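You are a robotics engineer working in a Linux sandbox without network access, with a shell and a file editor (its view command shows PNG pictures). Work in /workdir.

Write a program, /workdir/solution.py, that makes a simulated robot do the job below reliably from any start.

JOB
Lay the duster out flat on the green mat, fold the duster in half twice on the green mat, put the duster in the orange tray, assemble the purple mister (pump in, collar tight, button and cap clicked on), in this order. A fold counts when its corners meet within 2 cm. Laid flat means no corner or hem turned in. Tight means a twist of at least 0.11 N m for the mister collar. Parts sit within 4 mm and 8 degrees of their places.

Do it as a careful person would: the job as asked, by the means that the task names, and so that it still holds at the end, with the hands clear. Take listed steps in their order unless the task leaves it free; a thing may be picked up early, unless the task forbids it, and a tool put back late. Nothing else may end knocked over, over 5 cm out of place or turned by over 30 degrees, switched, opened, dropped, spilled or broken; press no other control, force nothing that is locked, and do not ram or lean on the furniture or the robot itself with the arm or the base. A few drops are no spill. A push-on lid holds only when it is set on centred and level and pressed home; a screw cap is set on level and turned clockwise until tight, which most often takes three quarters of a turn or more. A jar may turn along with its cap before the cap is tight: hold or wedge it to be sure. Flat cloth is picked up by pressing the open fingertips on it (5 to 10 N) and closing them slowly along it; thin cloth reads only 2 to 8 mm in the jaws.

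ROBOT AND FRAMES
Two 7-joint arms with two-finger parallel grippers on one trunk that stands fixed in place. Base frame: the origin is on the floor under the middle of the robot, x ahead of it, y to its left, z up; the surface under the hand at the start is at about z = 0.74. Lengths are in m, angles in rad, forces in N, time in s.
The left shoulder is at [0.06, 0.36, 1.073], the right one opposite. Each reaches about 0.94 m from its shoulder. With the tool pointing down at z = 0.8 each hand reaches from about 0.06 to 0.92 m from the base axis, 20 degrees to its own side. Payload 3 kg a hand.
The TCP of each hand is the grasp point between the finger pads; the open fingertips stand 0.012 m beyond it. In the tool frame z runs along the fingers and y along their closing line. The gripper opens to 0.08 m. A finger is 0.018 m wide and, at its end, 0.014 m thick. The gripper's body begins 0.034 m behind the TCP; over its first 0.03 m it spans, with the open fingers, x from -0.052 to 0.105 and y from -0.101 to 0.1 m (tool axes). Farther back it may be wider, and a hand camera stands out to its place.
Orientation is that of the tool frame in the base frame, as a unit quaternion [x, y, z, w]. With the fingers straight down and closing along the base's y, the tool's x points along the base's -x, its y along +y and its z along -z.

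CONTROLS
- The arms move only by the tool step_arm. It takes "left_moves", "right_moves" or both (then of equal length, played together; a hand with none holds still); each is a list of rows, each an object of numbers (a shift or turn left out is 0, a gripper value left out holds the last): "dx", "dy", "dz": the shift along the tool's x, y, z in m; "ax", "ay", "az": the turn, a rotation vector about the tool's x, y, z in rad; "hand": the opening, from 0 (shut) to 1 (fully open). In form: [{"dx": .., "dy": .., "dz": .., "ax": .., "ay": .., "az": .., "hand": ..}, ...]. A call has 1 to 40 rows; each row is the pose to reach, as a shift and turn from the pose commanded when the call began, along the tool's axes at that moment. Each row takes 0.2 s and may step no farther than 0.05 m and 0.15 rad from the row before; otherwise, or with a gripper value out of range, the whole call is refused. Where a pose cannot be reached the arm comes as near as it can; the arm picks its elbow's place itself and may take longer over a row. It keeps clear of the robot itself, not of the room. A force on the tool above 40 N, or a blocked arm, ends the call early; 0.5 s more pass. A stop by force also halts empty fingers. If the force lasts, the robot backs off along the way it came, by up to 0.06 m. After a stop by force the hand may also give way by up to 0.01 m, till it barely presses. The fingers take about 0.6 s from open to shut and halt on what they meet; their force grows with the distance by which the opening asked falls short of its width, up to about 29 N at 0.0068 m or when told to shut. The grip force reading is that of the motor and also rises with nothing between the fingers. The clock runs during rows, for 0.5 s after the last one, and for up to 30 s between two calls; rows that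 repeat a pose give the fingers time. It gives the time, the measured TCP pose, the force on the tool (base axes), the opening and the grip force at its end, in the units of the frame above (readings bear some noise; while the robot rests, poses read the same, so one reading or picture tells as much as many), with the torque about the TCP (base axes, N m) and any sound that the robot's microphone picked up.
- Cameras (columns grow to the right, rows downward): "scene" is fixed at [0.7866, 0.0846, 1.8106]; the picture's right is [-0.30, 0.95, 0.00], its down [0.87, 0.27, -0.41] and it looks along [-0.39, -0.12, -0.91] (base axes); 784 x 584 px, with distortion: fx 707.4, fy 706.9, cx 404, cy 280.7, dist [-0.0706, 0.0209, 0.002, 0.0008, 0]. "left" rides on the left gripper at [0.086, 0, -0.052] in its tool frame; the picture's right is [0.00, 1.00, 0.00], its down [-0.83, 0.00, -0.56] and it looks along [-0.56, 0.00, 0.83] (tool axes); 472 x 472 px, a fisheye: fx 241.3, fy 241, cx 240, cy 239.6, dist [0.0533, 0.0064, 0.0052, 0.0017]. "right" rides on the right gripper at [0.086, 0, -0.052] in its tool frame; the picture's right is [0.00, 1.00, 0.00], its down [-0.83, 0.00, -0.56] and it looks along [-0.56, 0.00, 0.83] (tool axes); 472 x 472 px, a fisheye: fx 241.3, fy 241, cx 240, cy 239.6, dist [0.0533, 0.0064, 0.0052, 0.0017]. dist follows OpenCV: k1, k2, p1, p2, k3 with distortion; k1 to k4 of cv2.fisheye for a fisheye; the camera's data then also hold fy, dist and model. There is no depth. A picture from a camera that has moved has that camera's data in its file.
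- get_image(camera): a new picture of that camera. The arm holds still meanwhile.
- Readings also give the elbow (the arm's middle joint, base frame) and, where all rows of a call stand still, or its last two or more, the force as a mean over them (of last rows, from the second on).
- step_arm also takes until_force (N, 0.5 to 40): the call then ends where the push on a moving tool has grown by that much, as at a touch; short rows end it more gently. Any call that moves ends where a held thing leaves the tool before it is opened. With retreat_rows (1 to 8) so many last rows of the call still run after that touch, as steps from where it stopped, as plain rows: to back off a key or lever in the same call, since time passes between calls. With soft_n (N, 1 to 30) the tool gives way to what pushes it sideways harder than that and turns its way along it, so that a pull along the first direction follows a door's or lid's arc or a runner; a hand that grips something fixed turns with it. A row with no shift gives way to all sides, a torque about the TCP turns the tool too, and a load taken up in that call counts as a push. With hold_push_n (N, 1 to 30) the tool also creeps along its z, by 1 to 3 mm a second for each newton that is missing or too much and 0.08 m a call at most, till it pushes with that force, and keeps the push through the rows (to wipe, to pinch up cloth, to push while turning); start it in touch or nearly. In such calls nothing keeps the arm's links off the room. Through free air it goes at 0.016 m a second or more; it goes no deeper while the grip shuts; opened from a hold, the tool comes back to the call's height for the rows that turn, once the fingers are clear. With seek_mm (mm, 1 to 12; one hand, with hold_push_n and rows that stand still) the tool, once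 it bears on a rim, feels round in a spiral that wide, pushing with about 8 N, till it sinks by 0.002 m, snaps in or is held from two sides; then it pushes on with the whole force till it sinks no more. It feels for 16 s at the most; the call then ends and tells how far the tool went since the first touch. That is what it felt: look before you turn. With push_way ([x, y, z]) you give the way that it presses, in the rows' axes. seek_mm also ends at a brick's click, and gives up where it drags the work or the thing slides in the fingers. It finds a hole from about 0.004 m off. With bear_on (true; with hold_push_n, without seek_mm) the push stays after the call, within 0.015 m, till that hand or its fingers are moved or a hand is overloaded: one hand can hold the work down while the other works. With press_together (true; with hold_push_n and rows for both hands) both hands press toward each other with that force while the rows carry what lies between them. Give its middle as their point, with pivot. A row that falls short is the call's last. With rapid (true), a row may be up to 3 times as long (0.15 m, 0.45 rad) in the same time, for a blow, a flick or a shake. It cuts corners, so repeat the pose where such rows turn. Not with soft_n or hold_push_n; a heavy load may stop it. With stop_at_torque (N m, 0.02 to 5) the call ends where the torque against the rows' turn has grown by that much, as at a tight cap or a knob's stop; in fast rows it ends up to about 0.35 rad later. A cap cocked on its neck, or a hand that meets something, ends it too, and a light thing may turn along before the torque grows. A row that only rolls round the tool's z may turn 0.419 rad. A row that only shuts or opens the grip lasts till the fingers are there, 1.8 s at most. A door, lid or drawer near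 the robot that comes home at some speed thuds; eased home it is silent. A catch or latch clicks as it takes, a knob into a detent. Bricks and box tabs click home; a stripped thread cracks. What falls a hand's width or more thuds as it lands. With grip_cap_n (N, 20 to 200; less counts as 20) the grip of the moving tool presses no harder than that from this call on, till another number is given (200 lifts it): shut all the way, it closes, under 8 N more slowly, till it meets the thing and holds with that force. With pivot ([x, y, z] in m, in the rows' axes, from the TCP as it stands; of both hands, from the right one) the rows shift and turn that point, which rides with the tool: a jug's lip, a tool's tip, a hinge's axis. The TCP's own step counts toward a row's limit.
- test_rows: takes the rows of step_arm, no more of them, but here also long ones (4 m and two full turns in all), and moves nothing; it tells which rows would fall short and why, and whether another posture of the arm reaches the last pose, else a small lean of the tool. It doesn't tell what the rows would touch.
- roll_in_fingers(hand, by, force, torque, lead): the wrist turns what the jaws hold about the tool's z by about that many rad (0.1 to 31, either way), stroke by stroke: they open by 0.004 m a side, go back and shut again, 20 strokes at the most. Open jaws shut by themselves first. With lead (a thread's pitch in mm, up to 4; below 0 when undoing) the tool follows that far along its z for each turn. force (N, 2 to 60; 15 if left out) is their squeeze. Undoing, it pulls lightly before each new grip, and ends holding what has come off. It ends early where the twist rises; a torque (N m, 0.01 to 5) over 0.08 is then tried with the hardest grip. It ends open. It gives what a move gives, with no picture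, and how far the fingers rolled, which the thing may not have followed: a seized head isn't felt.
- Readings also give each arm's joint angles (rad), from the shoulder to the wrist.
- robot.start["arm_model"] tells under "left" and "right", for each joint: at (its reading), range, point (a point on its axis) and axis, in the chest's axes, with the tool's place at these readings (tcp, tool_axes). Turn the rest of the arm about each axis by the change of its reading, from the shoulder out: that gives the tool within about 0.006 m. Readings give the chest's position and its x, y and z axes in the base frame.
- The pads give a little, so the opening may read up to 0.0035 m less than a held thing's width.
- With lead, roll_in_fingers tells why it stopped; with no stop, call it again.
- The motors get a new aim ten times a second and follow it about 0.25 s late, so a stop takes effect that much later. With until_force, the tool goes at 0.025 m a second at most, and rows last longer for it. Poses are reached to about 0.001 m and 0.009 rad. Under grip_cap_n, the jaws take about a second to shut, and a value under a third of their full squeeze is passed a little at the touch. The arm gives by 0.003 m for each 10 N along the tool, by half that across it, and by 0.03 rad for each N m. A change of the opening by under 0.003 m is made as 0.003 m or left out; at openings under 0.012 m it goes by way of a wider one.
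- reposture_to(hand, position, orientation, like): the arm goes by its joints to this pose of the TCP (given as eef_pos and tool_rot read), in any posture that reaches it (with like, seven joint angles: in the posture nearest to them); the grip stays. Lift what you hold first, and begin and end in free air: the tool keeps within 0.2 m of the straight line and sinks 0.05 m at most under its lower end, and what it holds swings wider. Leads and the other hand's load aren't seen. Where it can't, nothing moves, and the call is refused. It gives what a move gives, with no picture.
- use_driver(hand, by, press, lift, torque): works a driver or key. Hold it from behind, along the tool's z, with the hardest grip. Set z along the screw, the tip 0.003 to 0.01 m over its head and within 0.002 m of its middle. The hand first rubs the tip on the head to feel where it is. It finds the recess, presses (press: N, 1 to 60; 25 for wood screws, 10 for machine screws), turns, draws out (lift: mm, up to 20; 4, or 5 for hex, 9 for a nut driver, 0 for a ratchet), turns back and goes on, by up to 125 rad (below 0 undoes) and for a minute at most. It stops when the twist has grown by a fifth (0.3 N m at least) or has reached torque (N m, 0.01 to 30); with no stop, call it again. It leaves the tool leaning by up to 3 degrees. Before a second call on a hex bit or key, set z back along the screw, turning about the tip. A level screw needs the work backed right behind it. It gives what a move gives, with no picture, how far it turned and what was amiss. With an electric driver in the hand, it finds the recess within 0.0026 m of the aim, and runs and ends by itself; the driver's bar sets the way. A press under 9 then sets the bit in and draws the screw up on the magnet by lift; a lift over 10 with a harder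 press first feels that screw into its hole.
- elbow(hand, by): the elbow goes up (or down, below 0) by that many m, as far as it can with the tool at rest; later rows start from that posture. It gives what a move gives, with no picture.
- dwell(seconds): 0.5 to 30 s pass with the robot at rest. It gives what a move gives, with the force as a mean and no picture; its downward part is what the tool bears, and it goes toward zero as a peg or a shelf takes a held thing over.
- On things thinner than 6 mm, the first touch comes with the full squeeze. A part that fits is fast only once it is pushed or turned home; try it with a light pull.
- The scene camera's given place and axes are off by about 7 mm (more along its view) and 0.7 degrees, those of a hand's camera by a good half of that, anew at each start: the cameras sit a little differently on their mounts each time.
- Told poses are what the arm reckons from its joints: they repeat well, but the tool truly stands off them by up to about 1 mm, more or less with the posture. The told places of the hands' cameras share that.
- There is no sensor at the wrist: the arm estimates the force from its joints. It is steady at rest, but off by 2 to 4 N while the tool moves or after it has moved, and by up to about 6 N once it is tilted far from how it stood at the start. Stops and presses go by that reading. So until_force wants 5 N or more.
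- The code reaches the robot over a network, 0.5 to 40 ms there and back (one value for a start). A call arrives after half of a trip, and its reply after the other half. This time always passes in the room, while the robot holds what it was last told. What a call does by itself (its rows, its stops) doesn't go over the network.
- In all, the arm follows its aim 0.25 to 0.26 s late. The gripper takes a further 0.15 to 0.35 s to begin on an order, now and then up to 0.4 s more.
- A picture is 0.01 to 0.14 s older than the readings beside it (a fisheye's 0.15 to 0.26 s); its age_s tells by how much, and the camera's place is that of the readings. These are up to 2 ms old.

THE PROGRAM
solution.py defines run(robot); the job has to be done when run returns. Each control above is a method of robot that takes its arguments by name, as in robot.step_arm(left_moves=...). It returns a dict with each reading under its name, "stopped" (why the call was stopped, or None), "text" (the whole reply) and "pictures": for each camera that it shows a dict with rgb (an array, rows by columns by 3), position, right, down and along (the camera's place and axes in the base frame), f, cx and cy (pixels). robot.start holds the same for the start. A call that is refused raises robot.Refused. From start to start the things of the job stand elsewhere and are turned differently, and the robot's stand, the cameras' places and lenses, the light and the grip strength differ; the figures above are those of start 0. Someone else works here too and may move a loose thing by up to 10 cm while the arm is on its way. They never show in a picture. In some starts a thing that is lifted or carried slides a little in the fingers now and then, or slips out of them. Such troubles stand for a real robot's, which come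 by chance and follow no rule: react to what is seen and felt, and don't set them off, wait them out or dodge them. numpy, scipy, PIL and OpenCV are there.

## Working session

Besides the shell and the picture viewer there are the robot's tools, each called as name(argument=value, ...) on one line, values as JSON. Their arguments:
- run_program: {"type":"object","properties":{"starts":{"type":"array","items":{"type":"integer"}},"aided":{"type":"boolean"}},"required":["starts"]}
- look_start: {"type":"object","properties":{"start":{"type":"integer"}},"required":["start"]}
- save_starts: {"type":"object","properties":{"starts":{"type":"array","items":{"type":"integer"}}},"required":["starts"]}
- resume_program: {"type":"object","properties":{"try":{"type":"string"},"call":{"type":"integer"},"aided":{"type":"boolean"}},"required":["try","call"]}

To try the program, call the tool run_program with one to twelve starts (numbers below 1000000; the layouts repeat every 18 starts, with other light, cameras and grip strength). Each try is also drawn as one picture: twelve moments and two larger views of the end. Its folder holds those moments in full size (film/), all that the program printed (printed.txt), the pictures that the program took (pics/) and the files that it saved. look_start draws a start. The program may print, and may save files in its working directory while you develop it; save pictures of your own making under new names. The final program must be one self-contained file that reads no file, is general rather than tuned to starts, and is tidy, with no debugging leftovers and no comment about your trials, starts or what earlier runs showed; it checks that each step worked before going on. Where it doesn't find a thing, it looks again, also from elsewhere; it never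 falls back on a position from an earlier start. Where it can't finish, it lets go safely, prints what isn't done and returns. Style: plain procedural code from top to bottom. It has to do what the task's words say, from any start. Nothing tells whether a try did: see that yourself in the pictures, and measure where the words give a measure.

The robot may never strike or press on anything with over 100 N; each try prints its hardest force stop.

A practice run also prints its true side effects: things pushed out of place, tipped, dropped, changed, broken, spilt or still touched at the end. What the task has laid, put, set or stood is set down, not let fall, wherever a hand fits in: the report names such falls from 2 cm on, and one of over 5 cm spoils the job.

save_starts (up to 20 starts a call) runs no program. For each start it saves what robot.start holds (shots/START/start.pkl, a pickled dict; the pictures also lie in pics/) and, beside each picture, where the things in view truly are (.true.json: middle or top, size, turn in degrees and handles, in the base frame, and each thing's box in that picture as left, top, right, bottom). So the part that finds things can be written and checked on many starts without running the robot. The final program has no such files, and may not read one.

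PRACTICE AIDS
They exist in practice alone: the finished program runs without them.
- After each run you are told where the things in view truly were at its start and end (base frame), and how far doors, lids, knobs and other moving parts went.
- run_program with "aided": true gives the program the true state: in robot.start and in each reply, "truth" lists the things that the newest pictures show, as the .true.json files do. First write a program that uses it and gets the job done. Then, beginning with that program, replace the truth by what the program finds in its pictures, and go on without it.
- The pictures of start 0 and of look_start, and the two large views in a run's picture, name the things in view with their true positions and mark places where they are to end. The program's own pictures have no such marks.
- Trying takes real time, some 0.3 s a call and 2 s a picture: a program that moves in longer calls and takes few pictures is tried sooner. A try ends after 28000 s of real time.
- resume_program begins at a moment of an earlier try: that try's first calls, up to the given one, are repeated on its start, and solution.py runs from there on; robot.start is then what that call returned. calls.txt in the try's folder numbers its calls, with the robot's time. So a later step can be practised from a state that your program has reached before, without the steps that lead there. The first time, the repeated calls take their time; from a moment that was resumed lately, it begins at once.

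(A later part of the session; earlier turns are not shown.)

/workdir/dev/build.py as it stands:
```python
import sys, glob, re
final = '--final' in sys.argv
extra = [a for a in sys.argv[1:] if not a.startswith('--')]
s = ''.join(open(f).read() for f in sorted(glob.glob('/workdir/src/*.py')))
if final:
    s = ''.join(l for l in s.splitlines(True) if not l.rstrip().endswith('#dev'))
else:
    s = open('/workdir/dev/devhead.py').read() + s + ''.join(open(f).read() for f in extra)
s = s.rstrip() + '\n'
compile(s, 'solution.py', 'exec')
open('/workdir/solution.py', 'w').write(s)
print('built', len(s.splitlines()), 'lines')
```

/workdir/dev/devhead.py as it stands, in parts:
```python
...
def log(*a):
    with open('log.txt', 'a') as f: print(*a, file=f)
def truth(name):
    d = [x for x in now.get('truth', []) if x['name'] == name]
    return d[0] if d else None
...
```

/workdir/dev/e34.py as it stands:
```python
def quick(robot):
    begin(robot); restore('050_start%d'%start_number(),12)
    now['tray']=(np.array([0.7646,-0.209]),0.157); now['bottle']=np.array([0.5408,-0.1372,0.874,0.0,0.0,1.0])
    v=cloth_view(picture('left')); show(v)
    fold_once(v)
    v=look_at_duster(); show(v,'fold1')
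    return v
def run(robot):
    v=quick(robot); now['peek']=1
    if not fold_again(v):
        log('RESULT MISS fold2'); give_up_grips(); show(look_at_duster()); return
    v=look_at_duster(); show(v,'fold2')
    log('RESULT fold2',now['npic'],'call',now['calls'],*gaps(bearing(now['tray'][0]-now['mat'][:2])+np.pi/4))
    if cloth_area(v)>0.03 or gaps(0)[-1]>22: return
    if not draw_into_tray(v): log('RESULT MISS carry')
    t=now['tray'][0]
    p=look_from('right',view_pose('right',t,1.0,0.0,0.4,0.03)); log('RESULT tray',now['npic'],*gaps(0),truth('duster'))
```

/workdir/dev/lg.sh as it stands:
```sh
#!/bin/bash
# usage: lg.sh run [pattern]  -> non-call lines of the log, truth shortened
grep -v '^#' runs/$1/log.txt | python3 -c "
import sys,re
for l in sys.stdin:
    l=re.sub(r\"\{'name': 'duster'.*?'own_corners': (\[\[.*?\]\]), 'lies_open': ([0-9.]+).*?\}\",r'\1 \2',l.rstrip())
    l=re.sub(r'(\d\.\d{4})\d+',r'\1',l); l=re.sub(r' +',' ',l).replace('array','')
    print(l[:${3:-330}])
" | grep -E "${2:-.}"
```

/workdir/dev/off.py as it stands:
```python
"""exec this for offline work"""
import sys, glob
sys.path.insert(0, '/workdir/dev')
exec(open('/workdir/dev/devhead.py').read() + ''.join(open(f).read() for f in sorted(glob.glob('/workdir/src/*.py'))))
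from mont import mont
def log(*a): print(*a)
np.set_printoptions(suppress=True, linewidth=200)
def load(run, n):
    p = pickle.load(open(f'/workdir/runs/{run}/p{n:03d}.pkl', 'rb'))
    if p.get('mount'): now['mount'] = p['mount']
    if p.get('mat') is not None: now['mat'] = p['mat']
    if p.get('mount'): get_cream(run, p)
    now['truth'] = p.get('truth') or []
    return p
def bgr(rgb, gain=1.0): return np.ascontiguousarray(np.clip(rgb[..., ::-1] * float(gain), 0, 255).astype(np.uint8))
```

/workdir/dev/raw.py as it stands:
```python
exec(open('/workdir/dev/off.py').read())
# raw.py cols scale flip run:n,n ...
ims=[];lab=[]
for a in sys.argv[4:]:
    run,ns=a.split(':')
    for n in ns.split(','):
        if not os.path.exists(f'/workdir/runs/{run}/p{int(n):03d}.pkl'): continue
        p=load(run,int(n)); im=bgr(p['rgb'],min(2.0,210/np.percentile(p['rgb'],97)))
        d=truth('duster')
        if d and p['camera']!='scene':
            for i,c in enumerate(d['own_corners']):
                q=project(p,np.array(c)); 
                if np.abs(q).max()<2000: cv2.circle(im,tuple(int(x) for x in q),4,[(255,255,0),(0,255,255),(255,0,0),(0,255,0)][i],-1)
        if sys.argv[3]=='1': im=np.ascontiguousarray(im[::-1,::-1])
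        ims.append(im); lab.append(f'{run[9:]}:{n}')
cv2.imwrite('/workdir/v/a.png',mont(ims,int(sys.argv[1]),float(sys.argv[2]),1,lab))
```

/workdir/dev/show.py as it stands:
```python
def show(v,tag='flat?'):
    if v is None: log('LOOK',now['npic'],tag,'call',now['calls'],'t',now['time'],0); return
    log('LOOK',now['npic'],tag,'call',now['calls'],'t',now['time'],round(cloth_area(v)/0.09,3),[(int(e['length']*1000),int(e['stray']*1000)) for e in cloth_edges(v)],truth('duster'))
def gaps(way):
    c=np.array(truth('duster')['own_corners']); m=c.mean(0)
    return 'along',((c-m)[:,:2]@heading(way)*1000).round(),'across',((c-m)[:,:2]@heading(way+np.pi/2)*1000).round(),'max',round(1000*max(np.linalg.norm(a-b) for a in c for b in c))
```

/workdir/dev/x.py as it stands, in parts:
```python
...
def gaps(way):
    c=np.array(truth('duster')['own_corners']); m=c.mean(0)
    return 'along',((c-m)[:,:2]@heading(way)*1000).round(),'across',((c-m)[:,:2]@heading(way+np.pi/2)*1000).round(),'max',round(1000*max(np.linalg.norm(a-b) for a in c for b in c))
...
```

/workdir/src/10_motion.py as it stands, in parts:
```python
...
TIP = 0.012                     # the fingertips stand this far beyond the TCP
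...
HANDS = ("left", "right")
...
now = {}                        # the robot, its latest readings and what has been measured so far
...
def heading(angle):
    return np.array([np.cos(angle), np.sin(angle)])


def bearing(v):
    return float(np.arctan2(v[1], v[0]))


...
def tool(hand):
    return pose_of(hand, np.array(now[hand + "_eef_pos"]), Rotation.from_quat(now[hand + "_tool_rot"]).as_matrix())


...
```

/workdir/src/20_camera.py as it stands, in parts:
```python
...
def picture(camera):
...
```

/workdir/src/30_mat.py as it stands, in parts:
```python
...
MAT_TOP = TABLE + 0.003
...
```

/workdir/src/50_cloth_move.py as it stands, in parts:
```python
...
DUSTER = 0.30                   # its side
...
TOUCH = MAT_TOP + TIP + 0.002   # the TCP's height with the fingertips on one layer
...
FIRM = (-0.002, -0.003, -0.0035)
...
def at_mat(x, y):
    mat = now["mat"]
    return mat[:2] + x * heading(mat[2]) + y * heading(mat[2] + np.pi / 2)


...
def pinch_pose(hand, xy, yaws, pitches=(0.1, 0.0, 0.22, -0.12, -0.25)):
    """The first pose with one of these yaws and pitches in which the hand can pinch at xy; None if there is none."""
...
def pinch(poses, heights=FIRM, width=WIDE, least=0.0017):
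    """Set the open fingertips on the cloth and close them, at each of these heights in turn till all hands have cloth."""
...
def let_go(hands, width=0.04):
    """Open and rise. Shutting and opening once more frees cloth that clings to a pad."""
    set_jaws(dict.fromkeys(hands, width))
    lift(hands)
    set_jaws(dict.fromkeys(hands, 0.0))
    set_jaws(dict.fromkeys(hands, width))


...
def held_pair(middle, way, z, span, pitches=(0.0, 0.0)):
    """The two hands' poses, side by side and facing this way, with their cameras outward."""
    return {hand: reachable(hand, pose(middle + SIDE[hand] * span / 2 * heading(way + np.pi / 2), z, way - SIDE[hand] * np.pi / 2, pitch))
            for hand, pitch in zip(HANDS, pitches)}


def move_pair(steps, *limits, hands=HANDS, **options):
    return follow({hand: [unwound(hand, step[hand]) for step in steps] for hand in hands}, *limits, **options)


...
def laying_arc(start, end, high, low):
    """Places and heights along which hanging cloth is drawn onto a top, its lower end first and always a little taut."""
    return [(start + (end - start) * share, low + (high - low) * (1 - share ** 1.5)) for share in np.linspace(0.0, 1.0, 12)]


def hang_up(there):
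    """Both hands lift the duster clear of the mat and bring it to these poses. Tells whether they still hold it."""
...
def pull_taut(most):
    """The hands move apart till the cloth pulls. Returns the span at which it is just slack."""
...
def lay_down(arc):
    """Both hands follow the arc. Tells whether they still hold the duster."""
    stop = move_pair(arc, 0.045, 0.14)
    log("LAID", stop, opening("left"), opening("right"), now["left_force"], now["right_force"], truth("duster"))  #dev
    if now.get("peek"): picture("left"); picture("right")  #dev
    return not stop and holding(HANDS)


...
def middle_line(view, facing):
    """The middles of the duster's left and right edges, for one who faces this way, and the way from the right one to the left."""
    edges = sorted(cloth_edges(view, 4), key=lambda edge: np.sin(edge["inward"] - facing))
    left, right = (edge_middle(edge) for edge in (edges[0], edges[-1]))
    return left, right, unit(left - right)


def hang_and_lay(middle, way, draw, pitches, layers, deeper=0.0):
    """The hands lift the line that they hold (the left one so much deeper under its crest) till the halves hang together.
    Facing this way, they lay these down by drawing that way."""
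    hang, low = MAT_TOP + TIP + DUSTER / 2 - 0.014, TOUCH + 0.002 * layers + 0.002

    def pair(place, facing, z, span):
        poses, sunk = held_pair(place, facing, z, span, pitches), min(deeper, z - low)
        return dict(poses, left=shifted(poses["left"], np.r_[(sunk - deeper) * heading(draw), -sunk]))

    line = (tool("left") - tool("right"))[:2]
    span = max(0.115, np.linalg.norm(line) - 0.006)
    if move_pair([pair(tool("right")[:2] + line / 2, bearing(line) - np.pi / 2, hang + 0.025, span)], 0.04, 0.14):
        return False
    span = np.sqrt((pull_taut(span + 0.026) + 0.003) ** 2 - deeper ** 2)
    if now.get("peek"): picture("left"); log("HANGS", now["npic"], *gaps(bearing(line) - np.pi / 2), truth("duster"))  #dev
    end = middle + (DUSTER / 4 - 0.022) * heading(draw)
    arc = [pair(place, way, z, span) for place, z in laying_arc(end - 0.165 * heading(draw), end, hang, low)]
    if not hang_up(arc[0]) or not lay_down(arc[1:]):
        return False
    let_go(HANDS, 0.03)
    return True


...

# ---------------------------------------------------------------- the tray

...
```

resume_program(try="050_start9", call=153, aided=true)

```text
start 9: the program ran to its end; ended at 341 s after 64 calls; force stops 0; side effects: none; picture: runs/058_start9/film.png
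truly, at the start (base frame, m): duster middle [0.632, 0.084, 0.76], its own corners [[0.596, 0.028, 0.744], [0.551, 0.072, 0.774], [0.686, 0.109, 0.744], [0.741, 0.04, 0.744]], 24% lying open; green mat top [0.625, 0.118, 0.743], turned 90.0 degrees; duster tray top [0.766, -0.209, 0.744], turned -81.0 degrees; mister pump middle [0.559, -0.285, 0.817], turned -90.0 degrees; mister collar middle [0.422, -0.099, 0.752], turned 136.0 degrees; spray button middle [0.459, -0.221, 0.756], turned 178.0 degrees; mister cap middle [0.508, -0.305, 0.762], turned -110.0 degrees; salt pot middle [0.555, -0.375, 0.767], turned 90.0 degrees; turmeric pot middle [0.475, -0.375, 0.767], turned 90.0 degrees; coriander pot middle [0.635, -0.375, 0.767], turned 90.0 degrees; pepper pot middle [0.555, -0.457, 0.767], turned 90.0 degrees; cardamom pot middle [0.475, -0.457, 0.767], turned 90.0 degrees; mister bottle middle [0.54, -0.138, 0.81], turned -90.0 degrees; chilli pot middle [0.635, -0.457, 0.767], turned 90.0 degrees; mister board middle [0.525, -0.2, 0.786], turned -90.0 degrees; cumin pot middle [0.715, -0.375, 0.767], turned 90.0 degrees
truly, at the end (base frame, m): duster middle [0.595, 0.113, 0.758], its own corners [[0.645, 0.12, 0.744], [0.678, 0.056, 0.75], [0.654, 0.097, 0.744], [0.617, 0.172, 0.744]], 22% lying open; green mat top [0.625, 0.118, 0.743], turned 90.0 degrees; duster tray top [0.766, -0.209, 0.744], turned -81.0 degrees; mister pump middle [0.559, -0.285, 0.817], turned -90.0 degrees; mister collar middle [0.422, -0.099, 0.752], turned 136.0 degrees; spray button middle [0.459, -0.221, 0.756], turned 178.0 degrees; mister cap middle [0.508, -0.305, 0.762], turned -110.0 degrees; turmeric pot middle [0.475, -0.375, 0.767], turned 90.0 degrees; mister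 bottle middle [0.54, -0.138, 0.81], turned -90.0 degrees; salt pot middle [0.555, -0.375, 0.767], turned 90.0 degrees; cardamom pot middle [0.475, -0.457, 0.767], turned 90.0 degrees; mister board middle [0.525, -0.2, 0.786], turned -90.0 degrees; pepper pot middle [0.555, -0.457, 0.767], turned 90.0 degrees; coriander pot middle [0.635, -0.375, 0.767], turned 90.0 degrees; blue tape gun middle [0.618, 0.384, 0.769], turned 0.0 degrees; chilli pot middle [0.635, -0.457, 0.767], turned 90.0 degrees
truly, parts that move: brown carton right wall turns from 90 (shut) to 0 (open) degrees: 2 at the start, 2 to 2 on the way, 2 at the end; brown carton right top flap turns from 90 (shut) to 0 (open) degrees: -0 at the start, -0 to -0 on the way, -0 at the end; brown carton right bottom flap turns from 90 (shut) to 0 (open) degrees: -0 at the start, -0 to -0 on the way, -0 at the end; brown carton back wall turns from 90 (shut) to 0 (open) degrees: 178 at the start, 178 to 178 on the way, 178 at the end; brown carton back bottom flap turns from 90 (shut) to 0 (open) degrees: 0 at the start, 0 to 0 on the way, 0 at the end; brown carton back top flap turns from 90 (shut) to 0 (open) degrees: 0 at the start, 0 to 0 on the way, 0 at the end; brown carton front bottom flap turns from 90 (shut) to 0 (open) degrees: 0 at the start, 0 to 0 on the way, 0 at the end; brown carton left bottom flap turns from 90 (shut) to 0 (open) degrees: 0 at the start, 0 to 0 on the way, 0 at the end
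```

```bash
cd /workdir; bash dev/lg.sh 058_start9 . 200 | tail -n +6; python3 dev/raw.py 4 0.72 1 058_start9:3,4,5,6,7,8,9,13
```

```text
LOOK 2 fold1 call 22 t 267.4 0.521 [(154, 3), (305, 3), (152, 3), (306, 2)] [[0.76, 0.067, 0.749], [0.758, 0.063, 0.748], [0.548, 0.274, 0.744], [0.553, 0.275, 0.749]] 0.51
PINCH -0.002 [('right', 0.7594, 0.0045, 2.1)]
TENT 3 [[0.715, 0.064, 0.748], [0.719, 0.06, 0.749], [0.532, 0.23, 0.744], [0.535, 0.224, 0.749]] 0.4
WEDGED 0.0077
WEDGED 0.0083
WEDGED 0.0083
NECK 5 0.0083 [[0.715, 0.064, 0.748], [0.719, 0.059, 0.749], [0.536, 0.229, 0.744], [0.547, 0.222, 0.748]] 0.39
TAUT 0.1163 0.1416 [0.9, 0.6, -0.3] [-0.6, -0.9, -2.6] 0.0 0.0019
HANGS 6 along [ 18. 27. -5. -39.] across [ -3. -13. 1. 15.] max 71 [[0.596, 0.085, 0.744], [0.595, 0.072, 0.75], [0.582, 0.104, 0.744], [0.568, 0.138, 0.746]] 0.14
READY None 0.0 0.0019 [[0.457, 0.106, 0.744], [0.501, 0.06, 0.75], [0.473, 0.078, 0.744], [0.454, 0.131, 0.746]] 0.14
RESULT MISS fold2
LOOK 7 flat? call 64 t 340.9 0.225 [(107, 17), (204, 28), (138, 9), (101, 13)] [[0.645, 0.12, 0.744], [0.678, 0.056, 0.75], [0.654, 0.097, 0.744], [0.617, 0.172, 0.744]] 0.22
```

View /workdir/v/a.png

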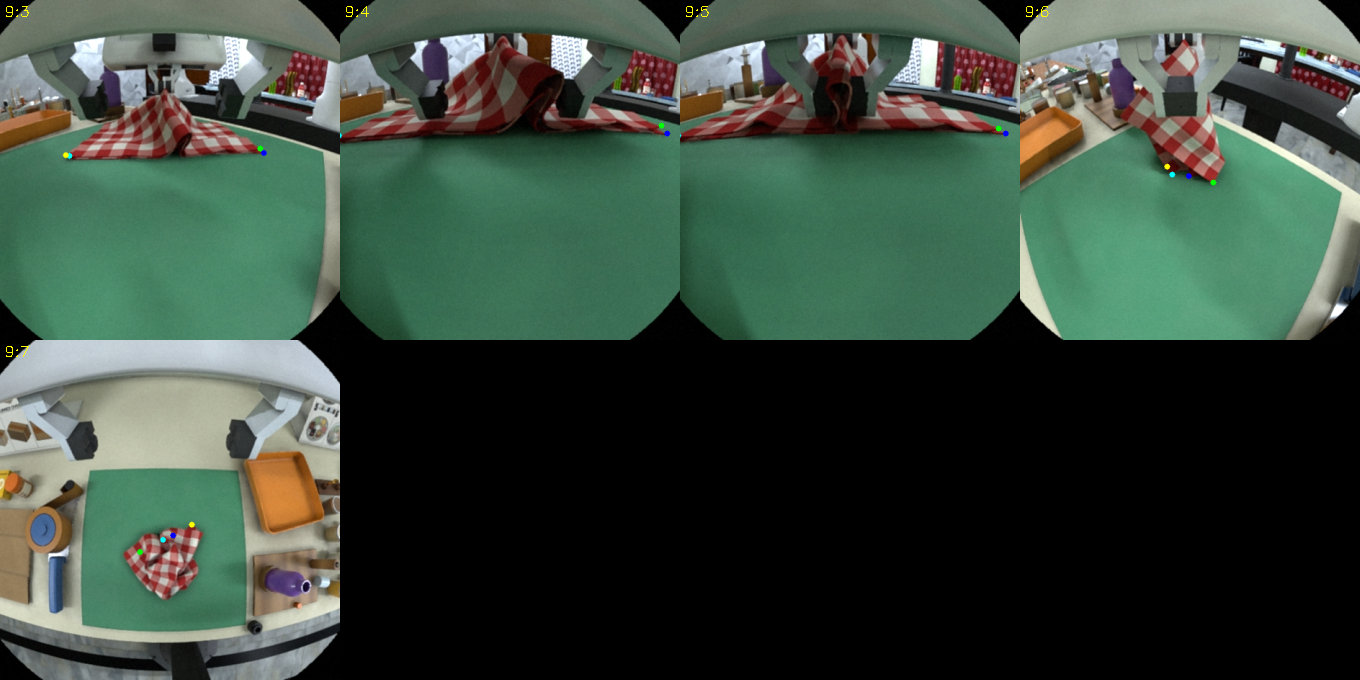

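```bash
cd /workdir
cp src/50_cloth_move.py dev/old50c.py
python3 - <<'E'
p='src/50_cloth_move.py'; s=open(p).read()
a=s.index("def hang_and_lay("); b=s.index("# ---------------------------------------------------------------- the tray")
s=s[:a]+'''def hang_and_lay(middle, way, draw, pitches, layers):
    """The hands lift the line that they hold till the halves hang together. Facing this way, they lay these down by drawing that way."""
    hang, low = MAT_TOP + TIP + DUSTER / 2 - 0.014, TOUCH + 0.002 * layers + 0.002
    line = (tool("left") - tool("right"))[:2]
    span = np.linalg.norm(line) - 0.004
    if move_pair([held_pair(tool("right")[:2] + line / 2, bearing(line) - np.pi / 2, hang + 0.025, span, pitches)], 0.04, 0.14):
        return False
    span = pull_taut(span + now.get("pull", 0.024)) + 0.003
    if now.get("peek"): picture("left"); log("HANGS", now["npic"], *gaps(bearing(line) - np.pi / 2), truth("duster"))  #dev
    end = middle + (DUSTER / 4 - 0.022) * heading(draw)
    arc = [held_pair(place, way, z, span, pitches) for place, z in laying_arc(end - 0.165 * heading(draw), end, hang, low)]
    if not hang_up(arc[0]) or not lay_down(arc[1:]):
        return False
    let_go(HANDS, 0.03)
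    return True


def fold_once(view):
    """The lower half is left a little longer than the upper one."""
    left, right, across = middle_line(view, 0.0)
    ahead = 0.006 * heading(bearing(across) - np.pi / 2)
    poses = {"left": pinch_pose("left", left + ahead - 0.017 * across, [bearing(-across)]),
             "right": pinch_pose("right", right + ahead + 0.017 * across, [bearing(across)])}
    return pinch(poses, FIRM, 0.045) and hang_and_lay(at_mat(-0.025, -0.005), np.pi / 4, -0.75 * np.pi, (0.1, 0.1), 2)


def fold_again(view):
    """A pinch takes only the layer that it touches. So the left fingertips land on the strip by which the lower layer sticks out."""
    left, right, across = middle_line(view, -np.pi / 4)
    back = 0.004 * heading(bearing(across) + np.pi / 2)
    poses = {"left": pinch_pose("left", left + back - 0.0115 * across, [bearing(-across)], (-0.25,)),
             "right": pinch_pose("right", right + back + 0.012 * across, [bearing(across)], (-0.33,))}
    middle = at_mat(np.clip(now["tray"][0][0] - now["mat"][0] - 0.17, -0.03, 0.05), -0.02)
    way = bearing(now["tray"][0] - middle) + np.pi / 4
    if not pinch(poses, FIRM, 0.045):
        return False
    if now.get("peek"): picture("left"); picture("right"); log("NECK", now["npic"], truth("duster"))  #dev
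    return hang_and_lay(middle, way, way, (-0.25, -0.33), 4)


'''+s[b:]
open(p,'w').write(s)
E
cat dev/show.py dev/mh.py dev/e34.py > dev/x.py; python3 dev/build.py dev/x.py
```

```text
built 1850 lines
```

resume_program(try="050_start9", call=153, aided=true)

```text
start 9: the program ran to its end; ended at 299 s after 48 calls; force stops 0; side effects: none; picture: runs/059_start9/film.png
truly, at the start (base frame, m): duster middle [0.632, 0.084, 0.76], its own corners [[0.596, 0.028, 0.744], [0.551, 0.072, 0.774], [0.686, 0.109, 0.744], [0.741, 0.04, 0.744]], 24% lying open; green mat top [0.625, 0.118, 0.743], turned 90.0 degrees; duster tray top [0.766, -0.209, 0.744], turned -81.0 degrees; mister pump middle [0.559, -0.285, 0.817], turned -90.0 degrees; mister collar middle [0.422, -0.099, 0.752], turned 136.0 degrees; spray button middle [0.459, -0.221, 0.756], turned 178.0 degrees; mister cap middle [0.508, -0.305, 0.762], turned -110.0 degrees; salt pot middle [0.555, -0.375, 0.767], turned 90.0 degrees; turmeric pot middle [0.475, -0.375, 0.767], turned 90.0 degrees; coriander pot middle [0.635, -0.375, 0.767], turned 90.0 degrees; pepper pot middle [0.555, -0.457, 0.767], turned 90.0 degrees; cardamom pot middle [0.475, -0.457, 0.767], turned 90.0 degrees; mister bottle middle [0.54, -0.138, 0.81], turned -90.0 degrees; chilli pot middle [0.635, -0.457, 0.767], turned 90.0 degrees; mister board middle [0.525, -0.2, 0.786], turned -90.0 degrees; cumin pot middle [0.715, -0.375, 0.767], turned 90.0 degrees
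truly, at the end (base frame, m): duster middle [0.56, 0.07, 0.753], its own corners [[0.534, 0.184, 0.744], [0.53, 0.045, 0.745], [0.518, 0.098, 0.744], [0.547, 0.189, 0.749]], 32% lying open; green mat top [0.625, 0.118, 0.743], turned 90.0 degrees; duster tray top [0.766, -0.209, 0.744], turned -81.0 degrees; mister pump middle [0.559, -0.285, 0.817], turned -90.0 degrees; mister collar middle [0.422, -0.099, 0.752], turned 136.0 degrees; spray button middle [0.459, -0.221, 0.756], turned 178.0 degrees; mister cap middle [0.508, -0.305, 0.762], turned -110.0 degrees; turmeric pot middle [0.475, -0.375, 0.767], turned 90.0 degrees; mister bottle middle [0.54, -0.138, 0.81], turned -90.0 degrees; salt pot middle [0.555, -0.375, 0.767], turned 90.0 degrees; cardamom pot middle [0.475, -0.457, 0.767], turned 90.0 degrees; mister board middle [0.525, -0.2, 0.786], turned -90.0 degrees; pepper pot middle [0.555, -0.457, 0.767], turned 90.0 degrees; coriander pot middle [0.635, -0.375, 0.767], turned 90.0 degrees; blue tape gun middle [0.618, 0.384, 0.769], turned 0.0 degrees; chilli pot middle [0.635, -0.457, 0.767], turned 90.0 degrees
truly, parts that move: brown carton right wall turns from 90 (shut) to 0 (open) degrees: 2 at the start, 2 to 2 on the way, 2 at the end; brown carton right top flap turns from 90 (shut) to 0 (open) degrees: -0 at the start, -0 to -0 on the way, -0 at the end; brown carton right bottom flap turns from 90 (shut) to 0 (open) degrees: -0 at the start, -0 to -0 on the way, -0 at the end; brown carton back wall turns from 90 (shut) to 0 (open) degrees: 178 at the start, 178 to 178 on the way, 178 at the end; brown carton back bottom flap turns from 90 (shut) to 0 (open) degrees: 0 at the start, 0 to 0 on the way, 0 at the end; brown carton back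 top flap turns from 90 (shut) to 0 (open) degrees: 0 at the start, 0 to 0 on the way, 0 at the end
```

```bash
cd /workdir; bash dev/lg.sh 059_start9 . 200 | tail -n +6; python3 dev/raw.py 4 0.72 1 059_start9:2,3,4,5,6,7,8,12
```

```text
LOOK 2 fold1 call 22 t 264.3 0.519 [(154, 3), (308, 3), (151, 2), (303, 4)] [[0.762, 0.069, 0.749], [0.76, 0.065, 0.748], [0.548, 0.273, 0.744], [0.547, 0.273, 0.75]] 0.51
PINCH -0.002 [('left', 0.7592, 0.0093, 4.1), ('right', 0.759, 0.0051, 2.6)]
NECK 4 [[0.752, 0.085, 0.744], [0.754, 0.06, 0.749], [0.546, 0.272, 0.744], [0.565, 0.263, 0.749]] 0.48
TAUT 0.1241 0.1304 [-1.4, -1.0, 0.6] [0.6, 2.2, -1.0] 0.0091 0.0022
HANGS 5 along [ 5. 49. -55. 1.] across [ 41. -59. -28. 45.] max 118 [[0.65, 0.166, 0.762], [0.611, 0.064, 0.749], [0.559, 0.159, 0.744], [0.65, 0.172, 0.775]] 0.14
READY None 0.0093 0.0022 [[0.502, 0.195, 0.744], [0.53, 0.046, 0.744], [0.518, 0.099, 0.744], [0.505, 0.196, 0.753]] 0.15
LAID None 0.0093 0.0022 [-0.5, 1.1, 0.6] [-0.9, 0.2, 1.2] [[0.534, 0.183, 0.744], [0.53, 0.045, 0.745], [0.518, 0.098, 0.747], [0.546, 0.187, 0.75]] 0.31
LOOK 8 fold2 call 48 t 299.1 0.34 [(153, 1), (153, 218)] [[0.534, 0.184, 0.744], [0.53, 0.045, 0.745], [0.518, 0.098, 0.744], [0.547, 0.189, 0.749]] 0.32
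RESULT fold2 8 call 48 along [-19. 29. -2. -9.] across [ 52. -79. -34. 61.] max 145
```

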